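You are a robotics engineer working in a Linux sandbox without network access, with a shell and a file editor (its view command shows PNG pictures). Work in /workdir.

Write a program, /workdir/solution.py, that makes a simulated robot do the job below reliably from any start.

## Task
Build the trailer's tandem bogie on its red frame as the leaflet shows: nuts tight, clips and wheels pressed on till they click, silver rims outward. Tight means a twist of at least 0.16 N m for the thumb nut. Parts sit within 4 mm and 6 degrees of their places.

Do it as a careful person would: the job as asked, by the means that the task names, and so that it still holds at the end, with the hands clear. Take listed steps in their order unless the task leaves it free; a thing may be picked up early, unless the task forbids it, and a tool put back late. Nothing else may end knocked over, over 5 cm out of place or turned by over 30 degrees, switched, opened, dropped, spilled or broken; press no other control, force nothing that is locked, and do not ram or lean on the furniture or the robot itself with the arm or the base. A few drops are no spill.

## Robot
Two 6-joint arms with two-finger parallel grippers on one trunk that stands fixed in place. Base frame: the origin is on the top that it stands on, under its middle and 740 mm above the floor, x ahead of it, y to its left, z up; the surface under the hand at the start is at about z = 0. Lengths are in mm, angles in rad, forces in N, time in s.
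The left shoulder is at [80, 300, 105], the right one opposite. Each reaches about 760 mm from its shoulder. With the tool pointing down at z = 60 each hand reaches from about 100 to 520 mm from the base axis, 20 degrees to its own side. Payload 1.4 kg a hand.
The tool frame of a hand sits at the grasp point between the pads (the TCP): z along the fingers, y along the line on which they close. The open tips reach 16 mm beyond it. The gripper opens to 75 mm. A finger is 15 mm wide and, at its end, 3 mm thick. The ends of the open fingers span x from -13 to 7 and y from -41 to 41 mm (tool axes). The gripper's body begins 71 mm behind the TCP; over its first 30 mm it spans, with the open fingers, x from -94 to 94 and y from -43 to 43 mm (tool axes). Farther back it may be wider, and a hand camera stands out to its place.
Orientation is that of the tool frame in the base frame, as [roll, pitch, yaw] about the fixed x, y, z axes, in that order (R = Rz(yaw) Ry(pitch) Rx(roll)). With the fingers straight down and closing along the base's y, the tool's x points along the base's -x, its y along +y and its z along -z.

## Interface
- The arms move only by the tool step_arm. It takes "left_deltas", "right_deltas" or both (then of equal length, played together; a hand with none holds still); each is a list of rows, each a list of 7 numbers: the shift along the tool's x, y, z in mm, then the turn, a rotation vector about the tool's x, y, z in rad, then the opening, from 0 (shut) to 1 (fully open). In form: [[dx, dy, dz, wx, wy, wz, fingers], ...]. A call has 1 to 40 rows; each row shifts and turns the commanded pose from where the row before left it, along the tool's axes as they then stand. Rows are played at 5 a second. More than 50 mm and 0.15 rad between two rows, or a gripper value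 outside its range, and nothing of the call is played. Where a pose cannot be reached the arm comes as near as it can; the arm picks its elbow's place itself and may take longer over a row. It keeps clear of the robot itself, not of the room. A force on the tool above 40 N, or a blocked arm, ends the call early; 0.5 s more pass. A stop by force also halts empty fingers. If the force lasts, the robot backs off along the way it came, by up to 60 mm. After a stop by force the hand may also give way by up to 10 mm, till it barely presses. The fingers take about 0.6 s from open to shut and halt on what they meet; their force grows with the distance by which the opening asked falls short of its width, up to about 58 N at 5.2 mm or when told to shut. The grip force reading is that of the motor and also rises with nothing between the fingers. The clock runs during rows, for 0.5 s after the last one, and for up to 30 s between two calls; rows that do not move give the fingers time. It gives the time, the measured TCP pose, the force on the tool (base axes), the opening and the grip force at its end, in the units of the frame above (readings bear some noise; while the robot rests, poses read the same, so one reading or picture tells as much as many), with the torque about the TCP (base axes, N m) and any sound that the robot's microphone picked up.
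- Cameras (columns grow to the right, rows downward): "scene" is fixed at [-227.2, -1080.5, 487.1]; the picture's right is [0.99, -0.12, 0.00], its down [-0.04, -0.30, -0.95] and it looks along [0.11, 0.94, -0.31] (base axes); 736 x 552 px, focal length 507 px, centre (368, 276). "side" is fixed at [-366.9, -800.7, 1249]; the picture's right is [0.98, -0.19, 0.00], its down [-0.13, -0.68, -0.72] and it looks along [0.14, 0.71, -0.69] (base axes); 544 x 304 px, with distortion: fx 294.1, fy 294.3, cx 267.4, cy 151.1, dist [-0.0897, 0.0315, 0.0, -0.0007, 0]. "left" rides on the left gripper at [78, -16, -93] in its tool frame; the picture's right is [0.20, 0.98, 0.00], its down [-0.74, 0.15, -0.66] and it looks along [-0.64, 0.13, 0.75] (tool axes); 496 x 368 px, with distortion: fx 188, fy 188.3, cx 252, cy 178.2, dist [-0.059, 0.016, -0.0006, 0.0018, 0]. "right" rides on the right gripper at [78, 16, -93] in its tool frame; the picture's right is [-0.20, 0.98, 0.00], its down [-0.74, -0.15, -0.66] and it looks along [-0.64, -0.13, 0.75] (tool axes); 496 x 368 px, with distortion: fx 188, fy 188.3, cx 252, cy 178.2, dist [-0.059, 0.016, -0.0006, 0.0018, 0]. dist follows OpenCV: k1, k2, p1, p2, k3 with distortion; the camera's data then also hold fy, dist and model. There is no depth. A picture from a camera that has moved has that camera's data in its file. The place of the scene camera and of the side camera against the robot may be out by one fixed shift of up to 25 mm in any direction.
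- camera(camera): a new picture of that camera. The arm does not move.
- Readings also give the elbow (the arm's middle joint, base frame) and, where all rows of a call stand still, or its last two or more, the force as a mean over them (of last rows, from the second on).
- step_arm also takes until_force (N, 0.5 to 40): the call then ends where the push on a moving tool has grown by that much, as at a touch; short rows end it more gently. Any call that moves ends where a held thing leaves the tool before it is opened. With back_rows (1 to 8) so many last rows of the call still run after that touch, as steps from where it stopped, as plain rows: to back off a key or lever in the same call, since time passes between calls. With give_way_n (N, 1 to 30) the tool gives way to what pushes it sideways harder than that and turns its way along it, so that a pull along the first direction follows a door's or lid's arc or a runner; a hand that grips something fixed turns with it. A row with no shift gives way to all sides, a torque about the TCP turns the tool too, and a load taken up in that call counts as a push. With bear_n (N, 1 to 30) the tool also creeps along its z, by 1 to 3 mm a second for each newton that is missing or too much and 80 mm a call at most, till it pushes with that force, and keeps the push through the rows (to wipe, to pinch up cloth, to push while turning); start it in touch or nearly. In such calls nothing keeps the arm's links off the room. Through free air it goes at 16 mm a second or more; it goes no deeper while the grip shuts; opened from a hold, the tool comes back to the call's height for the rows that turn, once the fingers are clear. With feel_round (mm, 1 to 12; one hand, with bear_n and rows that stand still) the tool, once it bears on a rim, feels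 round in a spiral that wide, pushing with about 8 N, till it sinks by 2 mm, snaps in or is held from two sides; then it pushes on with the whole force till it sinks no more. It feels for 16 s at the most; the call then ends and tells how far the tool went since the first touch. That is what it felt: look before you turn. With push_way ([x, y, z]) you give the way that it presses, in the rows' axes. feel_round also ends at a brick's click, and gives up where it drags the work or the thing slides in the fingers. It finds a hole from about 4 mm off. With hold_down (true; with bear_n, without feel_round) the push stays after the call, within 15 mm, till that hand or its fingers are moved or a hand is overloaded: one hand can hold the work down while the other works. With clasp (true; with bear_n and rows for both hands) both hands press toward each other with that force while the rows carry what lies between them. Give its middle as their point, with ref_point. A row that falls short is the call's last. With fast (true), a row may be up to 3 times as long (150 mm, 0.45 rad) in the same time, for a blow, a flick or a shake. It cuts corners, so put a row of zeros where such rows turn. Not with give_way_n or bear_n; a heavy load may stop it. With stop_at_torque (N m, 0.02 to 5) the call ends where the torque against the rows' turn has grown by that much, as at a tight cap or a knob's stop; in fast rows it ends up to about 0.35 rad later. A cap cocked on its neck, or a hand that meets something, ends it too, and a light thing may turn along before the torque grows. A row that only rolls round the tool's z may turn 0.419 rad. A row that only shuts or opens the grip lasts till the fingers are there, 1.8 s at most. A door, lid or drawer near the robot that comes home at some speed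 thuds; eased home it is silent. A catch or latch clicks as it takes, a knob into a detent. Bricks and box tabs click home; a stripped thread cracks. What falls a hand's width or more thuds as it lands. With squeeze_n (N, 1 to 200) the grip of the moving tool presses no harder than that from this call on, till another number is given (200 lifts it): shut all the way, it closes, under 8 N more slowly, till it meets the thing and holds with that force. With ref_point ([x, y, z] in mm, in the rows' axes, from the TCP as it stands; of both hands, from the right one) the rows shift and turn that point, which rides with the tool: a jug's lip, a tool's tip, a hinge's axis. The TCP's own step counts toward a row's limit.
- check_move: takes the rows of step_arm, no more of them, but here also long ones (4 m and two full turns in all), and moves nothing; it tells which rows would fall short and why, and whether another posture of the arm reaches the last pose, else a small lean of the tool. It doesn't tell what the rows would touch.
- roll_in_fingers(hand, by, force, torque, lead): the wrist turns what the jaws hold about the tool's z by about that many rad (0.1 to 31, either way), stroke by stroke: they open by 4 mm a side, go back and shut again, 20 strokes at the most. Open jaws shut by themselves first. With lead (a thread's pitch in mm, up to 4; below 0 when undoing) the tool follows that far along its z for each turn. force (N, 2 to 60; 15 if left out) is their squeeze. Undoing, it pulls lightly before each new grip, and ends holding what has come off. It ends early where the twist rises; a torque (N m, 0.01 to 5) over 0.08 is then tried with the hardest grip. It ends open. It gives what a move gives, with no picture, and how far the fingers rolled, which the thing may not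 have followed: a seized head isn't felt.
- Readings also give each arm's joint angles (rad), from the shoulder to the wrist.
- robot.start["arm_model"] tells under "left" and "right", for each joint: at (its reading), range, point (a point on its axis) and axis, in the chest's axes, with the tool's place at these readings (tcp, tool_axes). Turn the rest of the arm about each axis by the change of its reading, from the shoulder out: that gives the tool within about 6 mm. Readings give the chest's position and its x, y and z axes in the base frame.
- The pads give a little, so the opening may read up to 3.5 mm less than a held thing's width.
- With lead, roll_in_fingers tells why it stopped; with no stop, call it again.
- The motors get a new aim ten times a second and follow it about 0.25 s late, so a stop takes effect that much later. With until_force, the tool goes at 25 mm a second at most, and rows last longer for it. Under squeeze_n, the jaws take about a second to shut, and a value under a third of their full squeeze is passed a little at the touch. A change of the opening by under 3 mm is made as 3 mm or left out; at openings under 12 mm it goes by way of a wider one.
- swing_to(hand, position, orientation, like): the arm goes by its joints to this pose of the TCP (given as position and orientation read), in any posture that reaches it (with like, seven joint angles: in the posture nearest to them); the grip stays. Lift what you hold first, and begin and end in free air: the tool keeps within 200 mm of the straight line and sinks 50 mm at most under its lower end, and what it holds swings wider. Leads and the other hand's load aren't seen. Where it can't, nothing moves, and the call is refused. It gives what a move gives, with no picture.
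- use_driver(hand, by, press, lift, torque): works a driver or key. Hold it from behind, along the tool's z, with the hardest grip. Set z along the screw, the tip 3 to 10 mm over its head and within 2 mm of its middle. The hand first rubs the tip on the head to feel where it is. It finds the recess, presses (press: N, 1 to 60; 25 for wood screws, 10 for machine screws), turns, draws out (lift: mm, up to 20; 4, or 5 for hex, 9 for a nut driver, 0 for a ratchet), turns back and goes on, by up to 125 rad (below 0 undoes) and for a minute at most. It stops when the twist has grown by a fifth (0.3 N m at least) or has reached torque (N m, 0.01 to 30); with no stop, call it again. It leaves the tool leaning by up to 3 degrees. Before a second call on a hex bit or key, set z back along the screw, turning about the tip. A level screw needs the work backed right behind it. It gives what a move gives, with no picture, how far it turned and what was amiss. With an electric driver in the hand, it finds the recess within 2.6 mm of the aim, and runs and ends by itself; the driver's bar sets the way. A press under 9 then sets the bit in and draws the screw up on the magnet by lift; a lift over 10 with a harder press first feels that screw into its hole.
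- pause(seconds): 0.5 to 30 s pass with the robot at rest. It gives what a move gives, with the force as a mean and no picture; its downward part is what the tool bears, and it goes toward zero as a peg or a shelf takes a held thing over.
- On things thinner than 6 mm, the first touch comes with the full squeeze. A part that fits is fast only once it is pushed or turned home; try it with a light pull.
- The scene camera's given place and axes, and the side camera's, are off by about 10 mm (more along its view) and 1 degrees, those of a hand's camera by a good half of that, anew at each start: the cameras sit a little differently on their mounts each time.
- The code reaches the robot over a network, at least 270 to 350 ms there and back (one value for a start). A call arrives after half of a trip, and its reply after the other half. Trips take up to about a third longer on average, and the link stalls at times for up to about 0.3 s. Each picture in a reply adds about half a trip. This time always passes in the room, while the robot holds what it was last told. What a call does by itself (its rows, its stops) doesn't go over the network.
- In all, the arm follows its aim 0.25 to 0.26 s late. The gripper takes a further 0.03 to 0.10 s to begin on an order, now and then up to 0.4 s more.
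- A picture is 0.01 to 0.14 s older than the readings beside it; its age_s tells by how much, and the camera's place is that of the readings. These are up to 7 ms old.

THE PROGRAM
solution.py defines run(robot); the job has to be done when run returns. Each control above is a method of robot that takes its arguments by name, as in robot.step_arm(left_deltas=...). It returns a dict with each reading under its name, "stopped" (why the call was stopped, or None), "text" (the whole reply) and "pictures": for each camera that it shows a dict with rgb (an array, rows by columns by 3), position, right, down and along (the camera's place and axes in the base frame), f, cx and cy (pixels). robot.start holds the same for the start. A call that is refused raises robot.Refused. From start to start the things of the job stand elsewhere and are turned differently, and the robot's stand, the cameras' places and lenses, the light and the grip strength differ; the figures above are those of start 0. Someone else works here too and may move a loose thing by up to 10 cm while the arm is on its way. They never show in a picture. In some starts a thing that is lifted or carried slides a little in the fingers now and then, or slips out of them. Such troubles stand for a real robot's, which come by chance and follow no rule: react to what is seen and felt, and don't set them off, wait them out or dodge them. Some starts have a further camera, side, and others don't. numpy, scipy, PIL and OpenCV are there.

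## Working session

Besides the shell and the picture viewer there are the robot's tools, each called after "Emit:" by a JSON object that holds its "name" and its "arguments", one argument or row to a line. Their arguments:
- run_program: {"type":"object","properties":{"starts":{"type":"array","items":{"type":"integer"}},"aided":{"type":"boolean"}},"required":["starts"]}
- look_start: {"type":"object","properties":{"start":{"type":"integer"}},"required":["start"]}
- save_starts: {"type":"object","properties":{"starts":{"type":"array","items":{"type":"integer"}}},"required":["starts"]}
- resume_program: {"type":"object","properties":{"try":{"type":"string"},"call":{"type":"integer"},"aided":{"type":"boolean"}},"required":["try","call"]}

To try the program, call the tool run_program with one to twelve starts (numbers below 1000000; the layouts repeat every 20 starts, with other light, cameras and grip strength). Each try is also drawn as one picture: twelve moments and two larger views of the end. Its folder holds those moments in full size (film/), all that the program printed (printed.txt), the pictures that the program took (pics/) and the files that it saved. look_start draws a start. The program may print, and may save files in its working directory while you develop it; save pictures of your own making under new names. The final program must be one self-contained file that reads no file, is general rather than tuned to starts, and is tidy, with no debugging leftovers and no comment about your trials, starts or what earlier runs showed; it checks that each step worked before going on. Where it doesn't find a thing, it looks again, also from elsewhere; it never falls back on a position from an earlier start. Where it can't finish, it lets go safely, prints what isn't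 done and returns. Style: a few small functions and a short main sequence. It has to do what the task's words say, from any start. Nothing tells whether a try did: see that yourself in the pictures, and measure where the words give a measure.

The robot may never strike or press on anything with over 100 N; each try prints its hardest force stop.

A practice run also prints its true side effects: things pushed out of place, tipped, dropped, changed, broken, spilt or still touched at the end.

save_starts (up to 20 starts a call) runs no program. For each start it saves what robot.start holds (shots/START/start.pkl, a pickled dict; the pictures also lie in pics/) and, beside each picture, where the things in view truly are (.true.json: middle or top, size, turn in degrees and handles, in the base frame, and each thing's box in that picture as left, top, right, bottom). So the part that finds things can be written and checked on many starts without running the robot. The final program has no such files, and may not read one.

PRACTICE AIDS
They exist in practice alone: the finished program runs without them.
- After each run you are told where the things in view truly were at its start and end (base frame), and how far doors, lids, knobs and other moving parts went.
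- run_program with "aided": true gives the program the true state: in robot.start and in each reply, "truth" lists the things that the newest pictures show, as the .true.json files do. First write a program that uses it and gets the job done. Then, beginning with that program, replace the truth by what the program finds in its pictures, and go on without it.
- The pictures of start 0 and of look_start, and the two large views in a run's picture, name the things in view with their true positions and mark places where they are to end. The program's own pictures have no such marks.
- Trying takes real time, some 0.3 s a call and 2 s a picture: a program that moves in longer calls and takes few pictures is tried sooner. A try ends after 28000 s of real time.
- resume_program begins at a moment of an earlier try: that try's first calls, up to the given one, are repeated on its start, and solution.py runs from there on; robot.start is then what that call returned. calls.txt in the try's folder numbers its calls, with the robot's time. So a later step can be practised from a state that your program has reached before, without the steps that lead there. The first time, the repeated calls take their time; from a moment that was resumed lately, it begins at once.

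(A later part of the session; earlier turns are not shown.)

```bash
cd /workdir; cat src/j_steps.py
```

```text
# ---------------------------------------------------------------- looking, picking, mounting

def look_round(bench, arm, point, radius, sides):
    """Pictures of a place from about these sides."""
    bench.use(arm)
    views = []
    for side in sides:
        tool = viewpoint(bench, arm, point, radius, unit(Z + side), views)
        with shunning(bench, arm, tool):
            arm.travel(bench.room(), tool, None if arm.part else WIDEST)
        views.append(arm.look())
    return views


@contextmanager
def shunning(bench, arm, tool):
    """Keeps the arm away, from now on, from a pose at which a step goes wrong."""
    try:
        yield
    except Trouble:
        bench.shunned.append((arm, tool))
        raise


def lose(bench, part):
    """Gives up what was known of a part's place."""
    bench.parts.remove(part)
    bench.last_seen = place(part.pose) * [1, 1, 0] if part.quality >= SURE else None
    for arm in bench.arms:
        arm.part = None if arm.part is part else arm.part
    raise Trouble(f"the {part.kind.name} isn't where it was")


def dismiss(bench, part):
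    """Takes what looked like a part for something else."""
    bench.mistaken.append((WASHER.shape, part.pose))
    lose(bench, part)


def search(bench, kind):
    """Looks for a missing part: round where it was last seen, or else over the whole table."""
    point, bench.last_seen = bench.last_seen, None
    if point is not None:
        views = look_round(bench, bench.nearest_arm(point), point, 140, (.5 * Y, -.5 * Y, -.5 * X, .5 * X))
    else:
        views, bench.standard = [], max(bench.standard - .025, .42)
        for arm in bench.arms:
            bench.use(arm)
            for q in mirrored(arm, SURVEY + RNG.uniform(-4, 4, SURVEY.shape) * [1, 0, 0, 0, 0, 1] * DEG):
                with suppress(Trouble):
                    arm.travel(bench.room(), arm.tool(q), 0)
                views.append(arm.look())
    bench.search(kind, views)
    bench.forget([(kind.shape, part.pose) for part in bench.loose(kind)])
    log("searched", kind.name, [(show(part.pose), round(part.quality, 2)) for part in bench.loose(kind)])  #D
    if point is None and not bench.loose(kind):
        bench.mistaken = []


def inspect(bench, arm, part):
    """Takes a part's pose from close by."""
    kind, point = part.kind, place(part.pose)
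    side = unit(part.pose[:3, 2 if kind is WHEEL else 0] * [1, 1, 0] + .01 * Y) * (1.3 if kind is WHEEL else .8)
    inward = np.cross(Z, side) * np.sign(np.cross(side, Z) @ point)
    sides = (side, -side, inward) if kind.shape.radius < 20 else (side, -side)
    views, screens = look_round(bench, arm, point, kind.shape.radius, sides), bench.near(point, part)
    found = Part(kind, *presence(kind.shape, part.pose, views, screens, doubts((2, 2, .3), (.2, .2, 3))))
    if kind is not WHEEL or found.quality < .45:
        found = study(part, views, screens)
    log("inspect", kind.name, arm.side, show(found.pose), round(found.quality, 2), place(found.pose) - point)  #D
    at_seat = (length(place(bench.frame @ kind.seats[bench.free_seats(kind)]) - place(found.pose)) < 20).any()
    if not distinct([found], [] if at_seat else bench.things(part), .42 if at_seat or kind is WHEEL else bench.standard):
        dismiss(bench, part)
    part.pose = found.pose @ FLIP if kind is WHEEL and found.pose[:3, 2] @ part.pose[:3, 2] < 0 else found.pose
    if kind is WHEEL:
        turn_silver_up(part, views, screens)
        if part.silver < .4:
            turn_silver_up(part, look_round(bench, arm, point, 90, (3 * side, -3 * side)), screens)
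    part.quality = max(part.quality, found.quality)
    part.seen_by.append(arm)


def pick(bench, arm, part, tool, grasp):
    """Grips a loose part."""
    kind, grip, screens = part.kind, inv(part.pose) @ tool, bench.near(place(part.pose), part)
    hover = shift(max(apply(part.pose, kind.shape.corners)[:, 2].max() + 28 - tool[2, 3], 25) * Z) @ tool
    arm.travel(bench.room(), hover, grasp.width + CLEARANCE)
    arm.settle(hover, 2)
    for view in views_of(place(part.pose), [arm.look()], screens, 1):
        doubt = doubts((1.5, 1.5, .6), (.5, .5, .1 if kind.round and abs(part.pose[2, 2]) > .9 else 2))
        T, quality = presence(kind.shape, part.pose, [view], screens, doubt)
        log("hover", kind.name, round(quality, 2), difference(T, part.pose)[:3], difference(T, part.pose)[3:] / DEG, show(tool))  #D
        if quality > .3:
            part.pose, tool = T, T @ grip
        elif not part.tries:
            part.tries = 1
            raise Trouble(f"the {kind.name} has moved")
    left = arm.creep(tool, -Z, 7)
    if left > kind.play[0]:
        raise Trouble("the fingers met something")
    arm.settle(shift(max(left, 0) * Z) @ tool, 1.2, 3)
    planned = inv(grip @ shift(PAD) @ turn(X, -grasp.slant) @ shift(-PAD))
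    held = nudge(planned, difference(inv(arm.pose) @ part.pose, inv(grip)) * [1, 0, 1, 0, 1, 0])
    arm.grip(0)
    log("gripped", round(left, 1), arm.opening, difference(held, planned)[:3])  #D
    if not grasp.width - (9 if grasp.slant else 4) < arm.opening < grasp.width + 1.5:
        if kind is AXLE and grasp.width < arm.opening < 15:
            part.pose, part.seen_by = part.pose @ turn(Z, 30 * DEG), [arm]
        arm.grip(grasp.width + CLEARANCE)
        raise Trouble(f"the grip on the {kind.name} is wrong")
    arm.part, arm.held, arm.taken, arm.grasp = part, held, held, grasp
    part.tries, part.quality = 0, 1


def fetch(bench, kind):
    """Picks up the next part of a kind; returns the arm that holds it."""
    while bench.loose(kind):
        part, arm, tool, grasp = choose_pick(bench, kind)
        if tool is None:
            part.tries += 1
            if part.tries > 2:
                dismiss(bench, part)
        elif arm in part.seen_by:
            bench.use(arm)
            part.seen_by = []
            with shunning(bench, arm, tool):
                pick(bench, arm, part, tool, grasp)
            return arm
        inspect(bench, arm, part)
    raise Trouble(f"no {kind.name} is to be seen")


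def seek_frame(bench, arm):
    """Takes the frame's pose anew, from several sides."""
    views = look_round(bench, arm, place(bench.frame), 170, (.5 * Y, -.5 * Y, -.5 * X))
    bogie, rough = bench.bogie(), find_frame(views)
    starts = [bench.frame, rough if rough[:3, 0] @ bench.frame[:3, 0] > 0 else rough @ turn(Z, np.pi)]
    starts += [climb(bogie, T, views, doubts((8, 8, 2), (2, 2, 4))) for T in starts]
    fits = [refine([(bogie, view) for view in views], T, doubts((9, 9, .5), (.2, .2, 4)), lying(*T[:2, 3], heading(T[:, 0])),
                   (7, 5, 4, 3, 2, 2), load_of(arm)) for T in starts]
    T, share, _ = max(fits, key=lambda fit: fit[1])
    log("sought", [round(fit[1], 2) for fit in fits], difference(T, bench.frame)[:3], difference(T, bench.frame)[3:] / DEG)  #D
    if share > .35:
        bench.frame_sought = bench.step
        if length(difference(T, bench.frame) / doubts((4, 4, 20), (20, 20, 1.5))) > 1:
            bench.move_frame(lying(*T[:2, 3], heading(T[:, 0])))


def load_of(arm):
    return [(arm.part.kind.shape, arm.pose @ arm.held)] if arm.part else []


def locate_frame(bench, arm, view):
    """The frame's pose as this picture has it; where that is in doubt, the frame is sought anew."""
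    sightings, doubt = [(bench.bogie(), view)], doubts((3, 3, 1.2), (.3, .3, 1.5))
    screens = load_of(arm) + [(p.kind.shape, p.pose) for p in bench.parts if not p.checked and p is not arm.part
                              and length(place(p.pose) - place(bench.frame)) < 230]
    T, share, _ = refine(sightings, bench.frame, doubt, None, (6, 4, 3, 2), screens)
    if share < .62:
        starts = [T, *nudge(bench.frame, box((-6, 0, 6), (-6, 0, 6)) @ np.eye(6)[:2])]
        T, share = best_fit(sightings, starts, doubt, bench.frame, screens, .006)
    move = difference(T, bench.frame) * [1, 1, 0, 0, 0, 1]
    log("frame", round(share, 2), difference(T, bench.frame)[:3], difference(T, bench.frame)[3:] / DEG)  #D
    if share < .43 + .17 * ramp(length(move / doubts(1, .5)), 4, 8) and bench.step > bench.frame_sought + 1:
        seek_frame(bench, arm)
        raise Trouble("the frame may have moved")
    bench.move_frame(nudge(bench.frame, move * .7 * ramp(share, .5, .65)))
    return T if share > .4 else bench.frame


def reach_in(bench, arm, grip, opening, play=4):
    """Lowers the hand to a tool pose that is given from the frame; returns the frame's pose as the hand sees it."""
    bench.use(arm)
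    over = shift(max(88 - grip[2, 3], 24) * Z)
    with shunning(bench, arm, bench.frame @ grip):
        arm.travel(bench.room(), over @ bench.frame @ grip, opening)
        frame = locate_frame(bench, arm, arm.look())
        arm.settle(over @ frame @ grip)
        if arm.creep(frame @ grip, -Z, 5) > play:
            raise Trouble("the fingers met something")
    return frame


def make_room(bench):
    """Drags the bare frame a little way, if the wheels would have no room where it stands."""
    site = choose_site(bench)
    if site is not None:
        arm, grip = choose_hold(bench, site)
        reach_in(bench, arm, grip, 28)
        arm.grip(0)
        grip = inv(bench.frame) @ arm.pose
        left = arm.creep(site @ grip, unit(place(site @ grip) - place(arm.pose)), 8)
        arm.relax()
        T = arm.pose @ inv(grip)
        log("dragged", round(left, 1), arm.opening, arm.force, difference(T, site)[:3], difference(T, site)[3:] / DEG)  #D
        bench.move_frame(lying(*T[:2, 3], heading(T[:, 0])))
        arm.grip(28)
        seek_frame(bench, arm)


def measure_load(arm, view):
    """Takes from a picture how the part sits in the fingers; a small one's distance counts in full once it has slid."""
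    shape, own, near = arm.part.kind.shape, copy(view), np.arange(-6, 7, 3)
    own.pose = arm.mount
    starts = [climb(shape, arm.held, [own], doubts((3, .2, 2), (.1, 7, .1))), *shift(box(near, [0], near)) @ arm.held]
    toll = .012 if shape is WHEEL.shape else .02
    T, share = best_fit([(shape, own)], starts, doubts((3, .3, 3), (.5, 3, .5)), arm.held, toll=toll)
    log("load", round(share, 2), difference(T, arm.held)[:3], difference(T, arm.held)[3:] / DEG, arm.opening)  #D
    slide, sight = place(T) - place(arm.taken), unit(place(T) - place(arm.mount))
    trust = max(ramp(shape.radius, 0, 45), ramp(length(np.cross(slide, sight)), 1.5, 3))
    arm.held = shift((trust - 1) * (slide @ sight) * sight) @ T


def check_load(bench, arm, gone=False):
    """Notices when the part has left the fingers."""
    if arm.part and (gone or arm.opening < 4):
        arm.part.pose = arm.pose @ arm.held
        lose(bench, arm.part)


def let_go(bench, arm):
    part, arm.part = arm.part, None
    arm.relax()
    part.pose = arm.pose @ arm.held
    arm.grip(arm.grasp.width + CLEARANCE)
    return part


def lay_down(bench, arm):
    """Lets go just above the table, where the part comes to rest."""
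    part = let_go(bench, arm)
    part.pose = levelled(part.kind, part.pose)
    arm.rise(bench.room())


def set_down(bench, arm, tool):
    """Lays the held part on the table, to be gripped anew."""
    kind, hover = arm.part.kind, shift(25 * Z) @ tool
    arm.travel(bench.room(), hover)
    check_load(bench, arm)
    measure_load(arm, arm.look())
    arm.settle(hover, 2)
    lowest = min(bottom(kind.shape, tool @ arm.held), apply(tool, finger_points(arm.grasp.width + CLEARANCE))[:, 2].min())
    arm.creep(shift(-(lowest + 1) * Z) @ tool, -Z, 4)
    lay_down(bench, arm)


def lies_flat(part):
    return part.kind is WHEEL and abs(part.pose[2, 2]) > .75


def stand_up(bench, wheel):
    """Stands a flat wheel on its tread. It is too wide to be gripped, but wedges between the open fingers."""
    arm, tool, tipping = choose_tipping(bench, wheel)
    bench.use(arm)
    wheel.seen_by = []
    with shunning(bench, arm, tool):
        arm.travel(bench.room(), shift(35 * Z) @ tool, WIDEST)
        arm.settle(shift(35 * Z) @ tool, 1.5)
        if arm.creep(tool, -Z, 7) > 5:
            raise Trouble("the fingers met something")
        arm.settle(tool, 1.2, 3)
        arm.creep(tool @ shift(13 * X), tool[:3, 0], 3)
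        arm.grip(0, 12)
        log("wedged", arm.opening)  #D
        arm.part, arm.held, arm.grasp = wheel, inv(tool @ shift(9 * X)) @ wheel.pose, Grip(WIDEST, False, 0)
        arm.taken, wheel.bound = arm.held, bench.free_seats(WHEEL)[0]
        arm.travel(bench.room(), tipping[0])
        check_load(bench, arm)
    arm.follow(arm.solved(tipping[1:]))
    lay_down(bench, arm)


def line_up(bench, arm, goal, away):
    """Holds the part off its goal on the frame, by pictures of both; returns the tool pose for the goal."""
    tool = bench.frame @ goal @ inv(arm.held)
    for _ in range(3):
        arm.settle(shift(away) @ tool, 1.5)
        check_load(bench, arm)
        view = arm.look()
        measure_load(arm, view)
        tool, before = locate_frame(bench, arm, view) @ goal @ inv(arm.held), tool
        if length(place(tool) - place(before)) < 4:
            break
    return tool


def lead_in(bench, arm, seat, tool):
    """Brings the held part on to its seat as far as it goes without force, feeling for the way if need be."""
    kind, goal = arm.part.kind, inv(bench.frame) @ tool @ arm.held
    raised = length(place(goal) - place(kind.seats[seat]))
    out, reach = unit(entry(kind, bench.frame @ goal)), kind.entry - raised
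    arm.travel(bench.room(), shift(out * reach) @ tool)
    for offsets in (0, 2.2, -2.2), (0, 4.4, -4.4, 2j, -2j), (0, 3 + 2j, 3 - 2j, -3 + 2j, -3 - 2j, 6.6, -6.6):
        tool, back = line_up(bench, arm, goal, out * reach), reach
        across = unit(np.cross(place(tool @ arm.held) - place(tool @ arm.mount), out))
        for offset in offsets:
            aimed = shift(offset.real * np.cross(out, across) + offset.imag * across) @ tool
            arm.settle(shift(out * back) @ aimed)
            left = arm.creep(aimed, -out, 3)
            log("led in", kind.name, seat, offset, round(left + raised, 1), difference(arm.pose, aimed)[:3], arm.force, show(tool))  #D
            if left + raised < kind.play[1]:
                return
            arm.relax()
            back = min(left + 6, reach)
            caught = arm.creep(shift(out * back) @ aimed, out, 3) > 3
            if caught:
                log("caught")  #D
                return
        arm.creep(shift(out * reach) @ tool, out, 6)
    arm.grasp = arm.grasp._replace(mounts=False)
    raise Trouble(f"the {kind.name} doesn't go on")


def deliver(bench, arm):
    """Takes the held part to its seat, or to a stop on the way."""
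    seat, tool = choose_drop(bench, arm)
    with shunning(bench, arm, tool):
        if seat is None:
            return set_down(bench, arm, tool)
        arm.sounds = ""
        lead_in(bench, arm, seat, tool)
    part = let_go(bench, arm)
    part.seat, part.tries, part.fast = seat, 0, "snap" in arm.sounds
    bench.move_frame(bench.frame)


# ---------------------------------------------------------------- fastening and checking

def meets_twist(arm, path, torque):
    """Turns the hand along a path; returns whether a twist of that much stopped it."""
    try:
        arm.follow(path, stop_at_torque=torque)
    except Trouble as trouble:
        if "torque" not in str(trouble):
            raise
        return True
    return False


def screw(bench, nut):
    """Turns a nut down its stud, stroke by stroke, and at last slowly with a hard grip; returns whether it is tight."""
    arm, tools = choose_stroke(bench, nut)
    grips, down, wide = inv(bench.frame) @ shift(2 * Z) @ tools, False, NUT.widths[0] + CLEARANCE
    for stroke in range(8 * 48 // len(tools) + 2):
        if stroke % 4 == 0:
            tools = reach_in(bench, arm, grips[0], wide) @ grips
        path = arm.solved(tools)
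        arm.settle(tools[0], 1.2, 3)
        arm.grip(0, 200 if down else 20)
        if arm.opening < 18:
            arm.grip(wide)
            return False
        slowly = np.linspace(path[:-1], path[1:], 4, axis=1)[:6, 1:].reshape(-1, 6)
        opening, start = arm.opening, arm.pose  #D
        stopped = meets_twist(arm, slowly, .3) if down else meets_twist(arm, path[1:], .15)
        log("stroke", down, stopped, round(length(untwist(inv(start) @ arm.pose)[3:]) / DEG), opening, arm.opening, arm.torque, arm.force, difference(arm.pose @ shift(PAD), start @ shift(PAD))[:3])  #D
        arm.relax()
        arm.grip(wide)
        if down and stopped:
            return True
        down = stopped
        arm.follow(path[length(path - arm.q).argmin()::-1])
    return False


def press(bench, clip):
    """Presses a clip home with the shut fingertips, harder and harder; returns whether it clicked."""
    arm, grip = choose_press(bench, clip)
    arm.sounds = ""
    tool = reach_in(bench, arm, shift(-5 * Z) @ grip, 0, 10) @ shift(-5 * Z) @ grip
    for force in (22, 28, 33, 37, 44):
        if "snap" not in arm.sounds and length(difference(arm.pose @ shift(TIP), tool @ shift(TIP))[:3]) < 8:
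            log("press", force, difference(arm.pose @ shift(TIP), tool @ shift(TIP))[:3], arm.force)  #D
            with suppress(Trouble):
                arm.press(-force * Z, TIP)
    log("pressed", difference(arm.pose @ shift(TIP), tool @ shift(TIP))[:3], arm.sounds)  #D
    return "snap" in arm.sounds


def pinch(bench, wheel):
    """Presses a wheel home between the fingers, against the spring; returns whether it clicked."""
    arm, grip = choose_pinch(bench, wheel)
    arm.sounds = ""
    reach_in(bench, arm, grip, WIDEST)
    for squeeze in (25, 25, 35, 35, 45, 45, 200, 200):
        if "snap" not in arm.sounds:
            arm.grip(0, squeeze)
            log("pinched", squeeze, arm.opening, arm.sounds)  #D
    arm.grip(WIDEST)
    return "snap" in arm.sounds


FASTENINGS = {NUT: screw, CLIP: press, WHEEL: pinch}


def sits(bench, part, seat, view, slack):
    """Whether a picture shows a part within some slack of its seat, rather than farther out or elsewhere."""
    kind, screens = part.kind, bench.near(place(seat), part)
    poses = shift(np.outer([*range(0, slack + 1, 3), slack + 6], unit(entry(kind, seat)))) @ seat
    *within, (_, beyond) = fits = [presence(kind.shape, T, [view], screens, doubts(1.5, 1.5)) for T in poses]
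    log("SEATED", kind.name, part.seat, *[(round(float(q), 2), difference(T, seat)[:3].round().tolist()) for T, q in fits])  #D
    return any(quality > max(.48 if kind in (WASHER, CLIP) else .34, beyond - .06) and length(difference(T, expected) / doubts((5, 5, 3.5), 6)) < 1
               for (T, quality), expected in zip(within, poses))


def check_seated(bench, part, slack):
    """Looks whether a part sits on its seat, in doubt from two more sides; if not, it is loose."""
    arm, kind = bench.busy, part.kind
    arm.rise(bench.room())
    for side in (None, .7 * bench.frame[:3, 0], -.7 * bench.frame[:3, 0]):
        view = arm.look() if side is None else look_round(bench, arm, place(part.pose), kind.shape.radius, [side])[0]
        if sits(bench, part, locate_frame(bench, arm, view) @ kind.seats[part.seat], view, slack):
            return
    if not part.fast:
        part.seat = None
        raise Trouble(f"the {kind.name} isn't on its seat")


def secure(bench, part):
    """Fastens a part that has been put on, if need be, and checks it. A clip that doesn't click at once is put on anew."""
    fasten = FASTENINGS.get(part.kind)
    if fasten and not part.fast and part.tries < 3:
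        if part.tries:
            check_seated(bench, part, 6)
        part.fast, part.tries = fasten(bench, part), part.tries + 1
        if not part.fast:
            part.seat = None if part.kind is CLIP and part.tries == 1 else part.seat
            raise Trouble(f"the {part.kind.name} isn't fast")
    check_seated(bench, part, 0)
    part.checked = True


# ---------------------------------------------------------------- the job

def advance(bench, kind):
    """Takes the next step with the parts of a kind."""
    if bench.busy and bench.busy.part:
        return deliver(bench, bench.busy)
    for part in sorted(bench.parts, key=lambda part: KINDS.index(part.kind)):
        if part.seat is not None and not part.checked:
            return secure(bench, part)
    if not bench.loose(kind):
        search(bench, kind)
    for wheel in filter(lies_flat, bench.loose(kind)):
        if wheel.tries < 6:
            wheel.tries += bool(wheel.seen_by)
            return stand_up(bench, wheel) if wheel.seen_by else inspect(bench, bench.nearest_arm(place(wheel.pose)), wheel)
    deliver(bench, fetch(bench, kind))


def recover(bench, arm, trouble):
    """Takes the strain off an arm after a step has gone wrong, and lifts it clear."""
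    with suppress(Trouble):
        arm.relax()
        check_load(bench, arm, "left the tool" in str(trouble))
    with suppress(Trouble):
        if not arm.part and arm.fingers < arm.opening - 2:
            arm.grip(arm.opening + CLEARANCE)
        arm.rise(bench.room())


def heed_pop(bench, arm):
    """After a pop, the clip nearest to the hand has to be pressed home again."""
    point, arm.popped = arm.popped, None
    clips = [part for part in bench.parts if part.kind is CLIP and part.fast]
    if point is not None and clips:
        clip = min(clips, key=lambda clip: length(place(clip.pose) - point))
        clip.fast, clip.checked, clip.tries = False, False, 1
        log("POPPED", clip.seat)  #D


def attempt(bench, step, *arguments):
    """Takes a step; returns whether it worked."""
    bench.step += 1
    checkpoint(bench, (bench.unfinished() or [WHEEL])[0])  #D
    try:
        step(bench, *arguments)
        return True
    except Exception as trouble:
        log("TROUBLE", trouble, *([] if isinstance(trouble, Trouble) else ["CRASH", traceback.format_exc()]))  #D
        if isinstance(trouble, NoRoom):
            bench.trim()
        if bench.busy:
            recover(bench, bench.busy, trouble)
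        troubled()  #D
        return False
    finally:
        for arm in bench.arms:
            heed_pop(bench, arm)


def check_rims(bench):
    """Looks at the wheels from both sides of the bogie; one that shows its dark side doesn't count as done."""
    for wheels in WHEEL.seats.reshape(2, 2, 4, 4):
        T = bench.frame @ wheels.mean(0)
        view = look_round(bench, bench.nearest_arm(place(T)), place(T), 130, [3 * T[:3, 2]])[0]
        for part in bench.parts:
            if part.kind is WHEEL and part.checked and part.pose[:3, 2] @ T[:3, 2] > 0:
                log("rim", part.seat, round(shine(part.pose, view, []), 2))  #D
                part.fast = part.fast and shine(part.pose, view, []) > -.2


def withdraw(bench):
    """Lays down what is still held, and parks the arms."""
    arm = bench.busy
    if arm and arm.part:
        arm.grasp = arm.grasp._replace(mounts=False)
        deliver(bench, arm)
    bench.use(None)


def run(robot):
    bench = Bench(robot)
    any(attempt(bench, make_room) for _ in range(3))
    while bench.unfinished() and bench.step < 110:
        attempt(bench, advance, bench.unfinished()[0])
    attempt(bench, check_rims)
    any(attempt(bench, withdraw) for _ in range(5))
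    undone = bench.unfinished() + [part.kind for part in bench.parts if part.kind in FASTENINGS and not part.fast]
    print("Not done: " + ", ".join(kind.name + "s" for kind in KINDS if kind in undone) if undone else "The bogie is built.")
```

```bash
cd /workdir; cat src/h_bench.py; wc src/*.py
```

```text
# ---------------------------------------------------------------- what is known of the table

SURVEY = np.array([[20, -20, 110, 80, -5, -10], [45, 25, 65, 75, 0, -80], [45, -15, 115, 80, 30, -110],
                   [-20, -30, 120, 65, 0, -80], [-35, -5, 95, 80, 0, -85], [-25, 5, 90, 75, -10, 65],
                   [-40, -15, 85, 80, -45, 90], [-45, 5, 105, 80, -55, 100], [-15, 15, 90, 70, -45, 90],
                   [25, 0, 110, 55, -35, 100], [35, 20, 75, 75, -10, 100]]) * DEG
PARK = np.array([-70, -20, 112, 80, 0, 0]) * DEG


def mirrored(arm, q):
    """The right arm's joint angles as they are for this arm."""
    return q * [-arm.sign, 1, 1, 1, -arm.sign, -arm.sign]


def retire(arm):
    """Parks an arm that is high over the table."""
    with suppress(Trouble):
        arm.follow(mirrored(arm, np.array([SURVEY[0], PARK])))


def survey(arm):
    """Pictures of the arm's half of the table, the first three with open fingers."""
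    views = []
    for k, q in enumerate(SURVEY):
        arm.fingers = WIDEST * (1 if k < 3 else .5 if k < 4 else 0)
        with suppress(Trouble):
            arm.follow([mirrored(arm, q)])
        views.append(arm.look())
    retire(arm)
    return views


class Bench:
    """The arms, the frame, the parts and the heights of everything else."""

    def __init__(self, robot):
        self.arms = Arm(robot, "left"), Arm(robot, "right")
        retire(self.arms[1])
        self.take_in(survey(self.arms[0]) + survey(self.arms[1]))

    def take_in(self, views):
        """Calibrates the arms by the frame, then better by the parts as well, and finds everything."""
        for arm in self.arms:
            measure_fingers(arm, [view for view in views if view.arm is arm])
        self.shunned, self.mistaken, self.busy, self.last_seen = [], [], None, None
        self.step, self.frame_sought, self.standard, self.margin = 0, -2, SURE + .02, 6
        self.frame, = calibrate(self.arms, views, [(FRAME, find_frame(views))], (doubts(20, 4), doubts(6, 1), doubts(0, 0)))
        self.take_stock(views, (AXLE, SPRING, CLIP, NUT))
        marks = self.things(*[part for part in self.parts if part.kind is WHEEL or part.quality < SURE])
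        self.frame = calibrate(self.arms, views, marks, (doubts(3, 1), doubts(0, 0)))[0]
        self.take_stock(views, 2 * (WHEEL, AXLE, SPRING, CLIP, NUT, WASHER))
        self.terrain = carve(views)
        self.forget(self.things())
        open_up(self.terrain)
        cradles = [(CRADLE, lying(*wheel.pose[:2, 3], heading(wheel.pose[:, 2]))) for wheel in self.loose(WHEEL)]
        self.terrain = np.maximum(self.terrain, stamp(cradles))
        for part in self.parts:  #D
            log("found", part.kind.name, show(part.pose), round(part.quality, 2), round(part.silver, 2))  #D

    def take_stock(self, views, kinds):
        """Finds the cradled wheels, and then the parts of some kinds."""
        self.parts = []
        for pair in find_parts(PAIR, views, self.things(), 2):
            middle = shift(CRADLE_FLOOR * Z) @ levelled(PAIR, pair.pose)
            self.parts += [Part(WHEEL, middle @ shift(z * Z), pair.quality + .1) for z in CRADLED]
            log("pair", show(pair.pose), round(pair.quality, 2))  #D
        for kind in kinds:
            self.search(kind, views)

    def forget(self, things):
        """Takes known things and their shadows out of the terrain."""
        for shape, T in things:
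            shadow = widened(stamp([(shape, T)]), 20 if shape is WHEEL.shape else 14 if shape is FRAME else 7)
            self.terrain[(shadow > 0) & np.isin(self.terrain, LEVELS)] = 0

    def trim(self):
        """Gives up a little of the margin that tall things have in the terrain."""
        if self.margin:
            self.terrain = np.where(self.terrain > 40, cv2.erode(self.terrain, np.ones((5, 5))), self.terrain)
            self.margin -= 2

    def things(self, *but):
        carried = [arm.part for arm in self.arms] + list(but)
        return [(FRAME, self.frame)] + [(part.kind.shape, part.pose) for part in self.parts if part not in carried]

    def room(self, *but):
        return Room(self.terrain, self.things(*but))

    def near(self, point, but=None):
        """The known things that may hide something near a point."""
        return [(shape, T) for shape, T in self.things(but) if length(place(T) - point) < shape.radius + 90]

    def bogie(self):
        """The frame with the parts that are known to sit on it."""
        return Assembly([(FRAME, SAME)] + [(p.kind.shape, p.kind.seats[p.seat]) for p in self.parts if p.checked])

    def unfinished(self):
        return [kind for kind in KINDS if sum(p.kind is kind and p.checked for p in self.parts) < len(kind.seats)]

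    def loose(self, kind):
        return [part for part in self.parts if part.kind is kind and part.seat is None]

    def free_seats(self, kind):
        return [k for k in range(len(kind.seats)) if not any(p.kind is kind and p.seat == k for p in self.parts)]

    def search(self, kind, views):
        """Adds as many of the missing parts of a kind as the views show; surer ones oust doubtful ones."""
        doubtful = [part for part in self.parts if part.quality < SURE]
        wanted = len(kind.seats) - sum(part.kind is kind and part not in doubtful for part in self.parts)
        found = find_parts(kind, views, self.things(*doubtful) + self.mistaken, wanted) if wanted else []
        kept = distinct(found + doubtful, [], 0)
        spare = [part for part in kept if part.kind is kind][wanted:]
        self.parts = [part for part in self.parts if part not in doubtful] + [part for part in kept if part not in spare]
        for part in self.loose(WHEEL):
            if not part.silver:
                turn_silver_up(part, views, self.near(place(part.pose), part))

    def nearest_arm(self, point):
        return min(self.arms, key=lambda arm: length(place(arm.base) - point))

    def use(self, arm):
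        """Parks the other arm."""
        if self.busy not in (None, arm):
            room = self.room()
            self.busy.rise(room)
            self.busy.follow(self.busy.route(room, mirrored(self.busy, PARK)))
        self.busy = arm

    def move_frame(self, T):
        self.frame = T
        for part in self.parts:
            if part.seat is not None:
                part.pose = T @ part.kind.seats[part.seat]
   147    722   4795 src/a_geometry.py
   229   1700  12259 src/b_shapes.py
   221   1632  12155 src/c_vision.py
   110    736   5855 src/d_calibration.py
   193   1401  10183 src/e_finding.py
    80    495   4198 src/f_heights.py
   190   1246  10013 src/g_motion.py
   133    786   6374 src/h_bench.py
   282   2205  16531 src/i_planning.py
   521   2875  23488 src/j_steps.py
  2106  13798 105851 total
```

```bash
cd /workdir; cat src/i_planning.py
```

```text
# ---------------------------------------------------------------- choosing grips

DOWN = turn(Y, np.pi)
RELAY, HOPELESS = 12, 60
Grip = namedtuple("Grip", "width mounts slant")
STROKE_STEP = 7.5 * DEG
WEDGE = shift([21, 0, -9]) @ DOWN @ shift(-TIP)
TOPPLES = {-2: 3, -1: .7, 0: 0, 1: .7, 2: 3}


def hand_costs(bench, arm, room, tools, widths, play):
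    """What it costs to grip or let go at a row of tool poses, and the poses, raised where the fingers need it."""
    cost, tools = arm.strain(tools), tools.copy()
    for other, T in bench.shunned:
        alike = (length(place(tools) - place(T)) < 25) & ((tools[:, :3, :3] * T[:3, :3]).sum((1, 2)) > 2.93)
        cost += 8 * (alike & (other is arm))
    k = np.isfinite(cost)
    lift, crowding = room.crowding(tools[k], np.broadcast_to(widths, cost.shape)[k])
    cost[k] += np.where(lift <= play, crowding + lift / 3, np.inf)
    tools[k, 2, 3] += lift
    return cost, tools


def grip_costs(bench, arm, room, kind, poses, grips, widths, usable, play):
    """For each pose of a part and each grip: the cost and the tool pose of the best way that its symmetry allows."""
    sunk = shift(np.outer(bottom(kind.shape, poses).clip(None, 0), Z))[:, None, None]
    tools = (inv(sunk) @ poses[:, None, None])[:, None] @ kind.symmetries[:, None, None] @ grips
    cost = np.full(tools.shape[:-2], np.inf)
    k = usable & (tools[..., 2, 2] < -.35) & (abs(tools[..., 2, 1]) < .72)
    cost[k], tools[k] = hand_costs(bench, arm, room, tools[k], np.broadcast_to(widths[:, None], k.shape)[k], play)
    cost += 25 * tools[..., 2, 1] ** 2
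    best = cost.argmin(1)[:, None]
    return np.take_along_axis(cost, best, 1)[:, 0], sunk @ np.take_along_axis(tools, best[..., None, None], 1)[:, 0]


def seat_costs(bench, arm, room, kind, seats, grips, widths, usable):
    """The same for mounting a part, which has to come to its seat from the right side."""
    poses = bench.frame @ kind.seats[seats]
    cost, tools = grip_costs(bench, arm, room, kind, poses, grips, widths, usable, kind.play[1] - 2)
    for k, pose in enumerate(poses):
        away = shift(entry(kind, pose))
        cost[k] += arm.strain(away @ tools[k], 10) * (1 if kind is CLIP else .5)
        cost[k] += (2 - above(room.near, apply(away @ pose, kind.shape.skin(400)[0])).min()).clip(0) * 2
    return cost, tools


def entry(kind, seat):
    """From a seat to where a part begins its way onto it."""
    return kind.entry * (seat[:3, 2] if kind is WHEEL else Z)


def free_spots(taken, radius):
    """Bare places on the table, well apart, the roomiest and most central first."""
    gaps = cv2.distanceTransform((taken == 0).astype(np.uint8), cv2.DIST_L2, 5)
    points = box(np.arange(170, 480, 10), np.arange(-360, 361, 10), [0])
    gap = gaps[tuple((points[:, :2] - MAP_CORNER).astype(int).T)]
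    order = np.argsort(length(points - 270 * X) / 2 - gap.clip(0, radius + 30) * 3)
    spots = []
    for point in points[order][gap[order] > 25]:
        if len(spots) < 10 and all(length(point - other) > 65 for other in spots):
            spots.append(point)
    return spots


class Plan:
    """What each grip on a part of some kind still costs on its way to each free seat, if need be by way of the table."""

    def __init__(self, bench, kind):
        self.bench, self.kind, self.seats = bench, kind, bench.free_seats(kind)
        self.stops = np.zeros((0, 4, 4))
        self.onward = self.mount_costs(self.seats, [])
        if bench.margin and (self.onward.min((1, 2, 3)) > HOPELESS - RELAY - 5).any():
            raise NoRoom(f"no room to put the {kind.name} on")

    def mount_costs(self, seats, taken):
        """The costs by seat, arm, grip and approach, with some further seats taken."""
        bench, kind = self.bench, self.kind
        things = bench.things(*bench.loose(kind)) + [(kind.shape, bench.frame @ kind.seats[k]) for k in taken]
        room, mounting = Room(bench.terrain, things), kind.usable & (np.arange(len(kind.grips)) < 2)[:, None]
        return np.stack([seat_costs(bench, arm, room, kind, seats, kind.grips, kind.widths, mounting)[0]
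                         for arm in bench.arms], 1)

    def urgency(self):
        """How much dearer each seat gets if it is left till last."""
        last = [self.mount_costs([k], set(self.seats) - {k}).min() for k in self.seats]
        return (np.minimum(last, HOPELESS) - self.onward.min((1, 2, 3))).clip(0, 30)

    def pick_costs(self, arm, room, poses):
        kind = self.kind
        return grip_costs(self.bench, arm, room, kind, poses, kind.grips, kind.widths, kind.usable, kind.play[0])

    def add_stops(self):
        """Allows for setting the part down, and gripping it anew."""
        kind, room, stops, risks = self.kind, self.bench.room(), [], []
        seats = self.bench.frame @ kind.seats[self.seats]
        taken = np.maximum(room.wide, widened(stamp([(kind.shape, shift(entry(kind, T)) @ T) for T in seats]), 25))
        for spot, (k, rest) in itertools.product(free_spots(taken, kind.shape.radius), enumerate(kind.rests)):
            flat = kind.round and abs(rest[2, 2]) > .9
            poses = lying(*spot[:2], np.arange(0, 360, 360 if flat else 20) * DEG) @ levelled(kind, rest)
            poses = poses[(above(taken, apply(poses, kind.shape.skin(400)[0]) * [1, 1, 0]) == 0).all(1)]
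            stops.append(poses)
            risks += [RELAY + (0 if k == 0 else 20 if kind.round else 4)] * len(poses)
        if risks:
            picks = np.stack([np.concatenate([self.pick_costs(arm, room, poses)[0] for poses in stops if len(poses)])
                              for arm in self.bench.arms], 1)
            drops = np.min([np.roll(picks, k, -1) + cost for k, cost in self.topples().items()], 0)
            for _ in range(3):
                self.values = (picks + self.onward[:, None]).min((2, 3, 4)) + risks
                self.onward = np.minimum(self.onward, (drops + self.values[..., None, None, None]).min(1))
            self.stops = np.concatenate(stops)

    def topples(self):
        """By how many steps of approach a part may be let go aslant, and at what cost."""
        return {0: 0} if self.kind in (WHEEL, AXLE) else TOPPLES


def choose_pick(bench, kind):
    """The part, arm, tool pose and grip of the best next pick; the last two are None where there is no grip."""
    plan, parts = Plan(bench, kind), bench.loose(kind)
    picks = [[plan.pick_costs(arm, bench.room(part), part.pose[None]) for arm in bench.arms] for part in parts]
    costs = np.array([[cost[0] + (arm is not bench.busy) * .3 for (cost, _), arm in zip(row, bench.arms)] for row in picks])
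    entries = np.array([place(T) + entry(kind, T) for T in bench.frame @ kind.seats[plan.seats]])
    near = np.array([length(entries - place(part.pose)) < 2.6 * kind.shape.radius for part in parts])
    delay = 6 * (near.sum(0) - near) - plan.urgency()
    for widen in (plan.add_stops, None):
        totals = (costs[:, None] + plan.onward).clip(0, HOPELESS)
        best = totals.min((2, 3, 4))
        p, s = min(zip(*linear_sum_assignment(best)), key=lambda pair: best[pair] + delay[pair])
        if best[p, s] < RELAY + 5 or not widen:
            break
        widen()
    log("choose", kind.name, best.round(1).tolist(), "stops", len(plan.stops), delay[p].round(), p, plan.seats[s])  #D
    parts[p].bound = plan.seats[s]
    if best[p, s] == HOPELESS:
        return parts[p], *choose_slanted_pick(bench, parts[p])
    a, g, k = np.unravel_index(totals[p, s].argmin(), totals.shape[2:])
    return parts[p], bench.arms[a], picks[p][a][1][0, g, k], Grip(kind.widths[g], g < 2, 0)


def choose_slanted_pick(bench, part):
    """For a part that offers no proper grip, one aslant that will do to lay it down elsewhere."""
    kind, room, options = part.kind, bench.room(part), []
    for arm, slant in itertools.product(bench.arms, np.array([-45, -30, -15, 15, 30, 45]) * DEG):
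        grips = kind.grips @ shift(PAD) @ turn(X, slant) @ shift(-PAD)
        cost, tools = grip_costs(bench, arm, room, kind, part.pose[None], grips, kind.widths + 5, kind.usable, 5)
        k = np.unravel_index(cost.argmin(), cost.shape)
        options.append((cost[k] + 5 * abs(slant) + k[1] // 2 * 2, arm, tools[k], Grip(kind.widths[k[1]] + 5, False, slant)))
    cost, *best = min(options, key=lambda option: option[0])
    log("slanted", round(cost, 1), best[2])  #D
    return best if cost < HOPELESS else (bench.nearest_arm(place(part.pose)), None, None)


def choose_drop(bench, arm):
    """Where the held part goes: its seat and the tool pose there, or None and a tool pose over the table."""
    part, grip, width = arm.part, inv(arm.held), np.array([arm.grasp.width])
    kind, room = part.kind, bench.room()
    direct, tool = seat_costs(bench, arm, room, kind, [part.bound], grip[None, None], width, arm.grasp.mounts)
    if direct.item() < RELAY + 5:
        return part.bound, tool[0, 0, 0]
    plan = Plan(bench, kind)
    plan.add_stops()
    if len(plan.stops):
        steps, extra = np.array(list(plan.topples().items())).T
        grips = grip @ shift(PAD) @ turn(Y, steps * 2 * np.pi / APPROACHES) @ shift(-PAD)
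        cost, tools = grip_costs(bench, arm, room, kind, plan.stops, grips[None], width, True, 8)
        cost = cost[:, 0] + extra + plan.values[plan.seats.index(part.bound), :, None].clip(0, HOPELESS)
        n, k = np.unravel_index(cost.argmin(), cost.shape)
        log("drop", round(direct.item(), 1), round(cost[n, k], 1), show(plan.stops[n]), steps[k])  #D
        if cost[n, k] < direct.item():
            return None, tools[n, 0, k]
    if np.isinf(direct.item()):
        raise NoRoom(f"no place for the {kind.name}")
    return part.bound, tool[0, 0, 0]


def choose_tipping(bench, wheel):
    """An arm, its tool pose beside a flat wheel, and the tool poses that tip the wheel upright over a free spot."""
    plan, room, options = Plan(bench, WHEEL), bench.room(wheel), []
    plan.add_stops()
    around, angles = turn(Z, np.arange(0, 360, 10) * DEG), np.linspace(0, 84, 13) * DEG
    heights = 43 * np.sin(angles) + 13 * np.cos(angles) + 6 + 16 * ramp(angles, 60 * DEG, 84 * DEG)
    spots = shift(place(plan.stops[plan.stops[:, 2, 2] > .9]) * [1, 1, 0])
    paths = (spots[:, None] @ around).reshape(-1, 1, 4, 4) @ shift(np.outer(heights, Z)) @ turn(Y, -angles) @ WEDGE
    tight = (7 - above(room.wide, apply(paths, BODY_POINTS)).min((1, 2))).clip(0)
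    tools = wheel.pose @ (SAME if wheel.pose[2, 2] > 0 else FLIP) @ around @ shift(9 * X) @ WEDGE
    for arm in bench.arms if len(paths) else ():
        first = hand_costs(bench, arm, room, tools, WIDEST - 9, 0)[0]
        first += hand_costs(bench, arm, room, tools @ shift(13 * X), WIDEST - 9, 0)[0]
        then = arm.strain(paths).max(1) + 2 * tight
        options.append((first.min() + then.min(), arm, tools[first.argmin()], paths[then.argmin()]))
    cost, *best = min(options, key=lambda option: option[0], default=[np.inf])
    log("tipping", round(cost, 1), len(spots), *([show(best[1]), show(best[2][-1])] if best else []))  #D
    if cost > HOPELESS:
        raise NoRoom("no room to stand the wheel up")
    return best


def viewpoint(bench, arm, point, radius, wanted, earlier):
    """A tool pose from which the camera sees a point well: from about a wanted side, and not as before."""
    room = bench.room()
    yaw, tilt, gap = box(np.arange(0, 360, 15) * DEG, np.arange(-45, 46, 15) * DEG, (0, 25, 60, 110)).T
    tools = shift(point) @ turn(Z, yaw) @ DOWN @ turn(Y, tilt) @ shift(-np.outer(gap + 45 + .6 * radius, Z) - 10 * X)
    cost, tools = hand_costs(bench, arm, room, shift(-12 * Z) @ tools, WIDEST - CLEARANCE, 0)
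    tools = shift(12 * Z) @ tools
    sights = unit(place(tools @ arm.mount) - point)
    rays = point + sights[:, None] * np.arange(radius + 10, 150, 5)[:, None]
    cost = cost + gap / 25 - 8 * sights @ wanted + 5 * (above(room.known, rays) < 0).any(1)
    for view in earlier:
        cost += 8 * ramp(sights @ unit(place(view.pose) - point), .7, 1)
    if np.isinf(cost.min()):
        raise NoRoom("no view of it")
    return tools[cost.argmin()]


def choose_stroke(bench, nut):
    """The arm and the tool poses for the longest easy clockwise stroke on a nut."""
    room, options = bench.room(nut), []
    for arm, tilt in itertools.product(bench.arms, np.arange(-40, 41, 10) * DEG):
        tools = shift(place(nut.pose)) @ turn(Z, -np.arange(96) * STROKE_STEP) @ DOWN @ turn(Y, tilt) @ shift(-PAD)
        cost, _ = hand_costs(bench, arm, room, tools, NUT.widths[0], 0)
        good = (cost[1:] < 6.5) & (cost[:-1] < 6.5) & (abs(np.diff(arm.joints(tools), axis=0)).max(1) < .5)
        for first in range(48):
            steps = min(np.argmin(np.r_[good[first:], False]), 28)
            merit = np.log(steps + 1e-3) * 3 - cost[first:first + steps + 1].mean() - 4 * abs(tilt) - .3 * (arm is not bench.busy)
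            options.append((merit, steps, arm, tools[first:first + steps + 1]))
    _, steps, arm, tools = max(options, key=lambda option: option[0])
    log("stroke", arm.side, steps, round(_, 1), show(tools[0]))  #D
    if steps < 3:
        raise NoRoom("no room to turn the nut")
    return arm, tools


def cheapest(bench, room, tools, width, extra):
    """The best arm and tool pose of several, the pose given from the frame."""
    costs = np.array([hand_costs(bench, arm, room, tools, width, 0)[0] + extra + (arm is not bench.busy) for arm in bench.arms])
    a, k = np.unravel_index(costs.argmin(), costs.shape)
    log("cheapest", bench.arms[a].side, round(costs.min(), 1), show(tools[k]))  #D
    if np.isinf(costs.min()):
        raise NoRoom("no room for the hand")
    return bench.arms[a], inv(bench.frame) @ tools[k]


def choose_press(bench, clip):
    """The arm and tool pose that have the shut fingertips over a clip, and the soft wrist right above them."""
    yaw, tilt = box(np.arange(0, 360, 15) * DEG, np.arange(-29, -4, 4) * DEG).T
    tools = shift(place(clip.pose) + 12 * Z) @ turn(Z, yaw) @ DOWN @ turn(Y, tilt) @ shift(-TIP)
    towards_drum = -tools[:, :3, 0] @ bench.frame[:3, 0] * np.sign(CLIP.seats[clip.seat, 0, 3])
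    return cheapest(bench, bench.room(clip), tools, 0, 25 * abs(tilt + 13 * DEG) + 20 * ramp(towards_drum, -.2, .6))


def choose_pinch(bench, wheel):
    """The arm and tool pose that have one finger outside a wheel and the other behind the spring, beside the axle."""
    flip, tilt, aside = box((0, np.pi), np.arange(-50, 51, 5) * DEG, (13.2, 15, 17)).T
    middle = wheel.pose @ shift(-15.5 * Z) @ turn(X, np.pi / 2) @ turn(Z, flip)
    tools = middle @ turn(Y, tilt) @ shift(-np.outer(aside, X) - 9 * Z)
    return cheapest(bench, bench.room(), tools, WIDEST - CLEARANCE, aside / 2 + 3 * abs(tilt))


def choose_site(bench):
    """A pose of the frame near its own that leaves the wheels a free way on to the axles; None if its own does."""
    moves = box(np.arange(-44, 45, 4), np.arange(-44, 45, 4), np.arange(-10, 11, 5) * DEG)
    moves = moves[(abs(length(moves[:, :2]) - 29) < 14) | ~moves.any(1)]
    sites = nudge(bench.frame, moves @ np.eye(6)[[0, 1, 5]]).astype(np.float32)
    ways = [shift(k * entry(WHEEL, T)) @ T for T in WHEEL.seats for k in (0, .5, 1)]
    wheels = apply(sites, np.concatenate([apply(T, WHEEL.shape.skin(400)[0]) for T in ways]))
    plate = apply(sites, box(np.linspace(-55, 55, 23), np.linspace(-125, 125, 51), [0]))
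    others = np.maximum(bench.terrain, stamp(bench.things()[1:]))
    cost = length(moves[:, :2]) / 50 + 4 * abs(moves[:, 2]) + 3.2 * moves.any(1)
    cost += 14 * ramp(apply(sites, place(np.array(ways)))[..., 0].max(1), 505, 605)
    for margin, toll in (0, 4), (4, 2), (9, 1):
        cost += toll * ramp(-above(widened(bench.terrain, margin), wheels).min(1), -2, 4)
        cost += toll * ramp((above(widened(others, margin), plate) < 0).sum(1), 0, 4)
    log("site", round(cost[~moves.any(1)][0], 1), round(cost.min(), 1), moves[cost.argmin()] / [1, 1, DEG])  #D
    return sites[cost.argmin()].astype(float) if moves[cost.argmin()].any() else None


def choose_hold(bench, site):
    """The arm and tool pose that grip the frame's middle cross member, and can take it to a site."""
    flip, tilt, aside = box((0, np.pi), np.arange(-45, 21, 5) * DEG, np.arange(-12, 13, 4)).T
    grips = turn(Z, flip) @ DOWN @ shift(np.outer(aside, X) - 18 * Z) @ turn(Y, tilt) @ shift(-PAD)
    extra = np.min([arm.strain(site @ grips) for arm in bench.arms], 0) + abs(aside) / 8
    return cheapest(bench, bench.room(), bench.frame @ grips, 14, extra)
```

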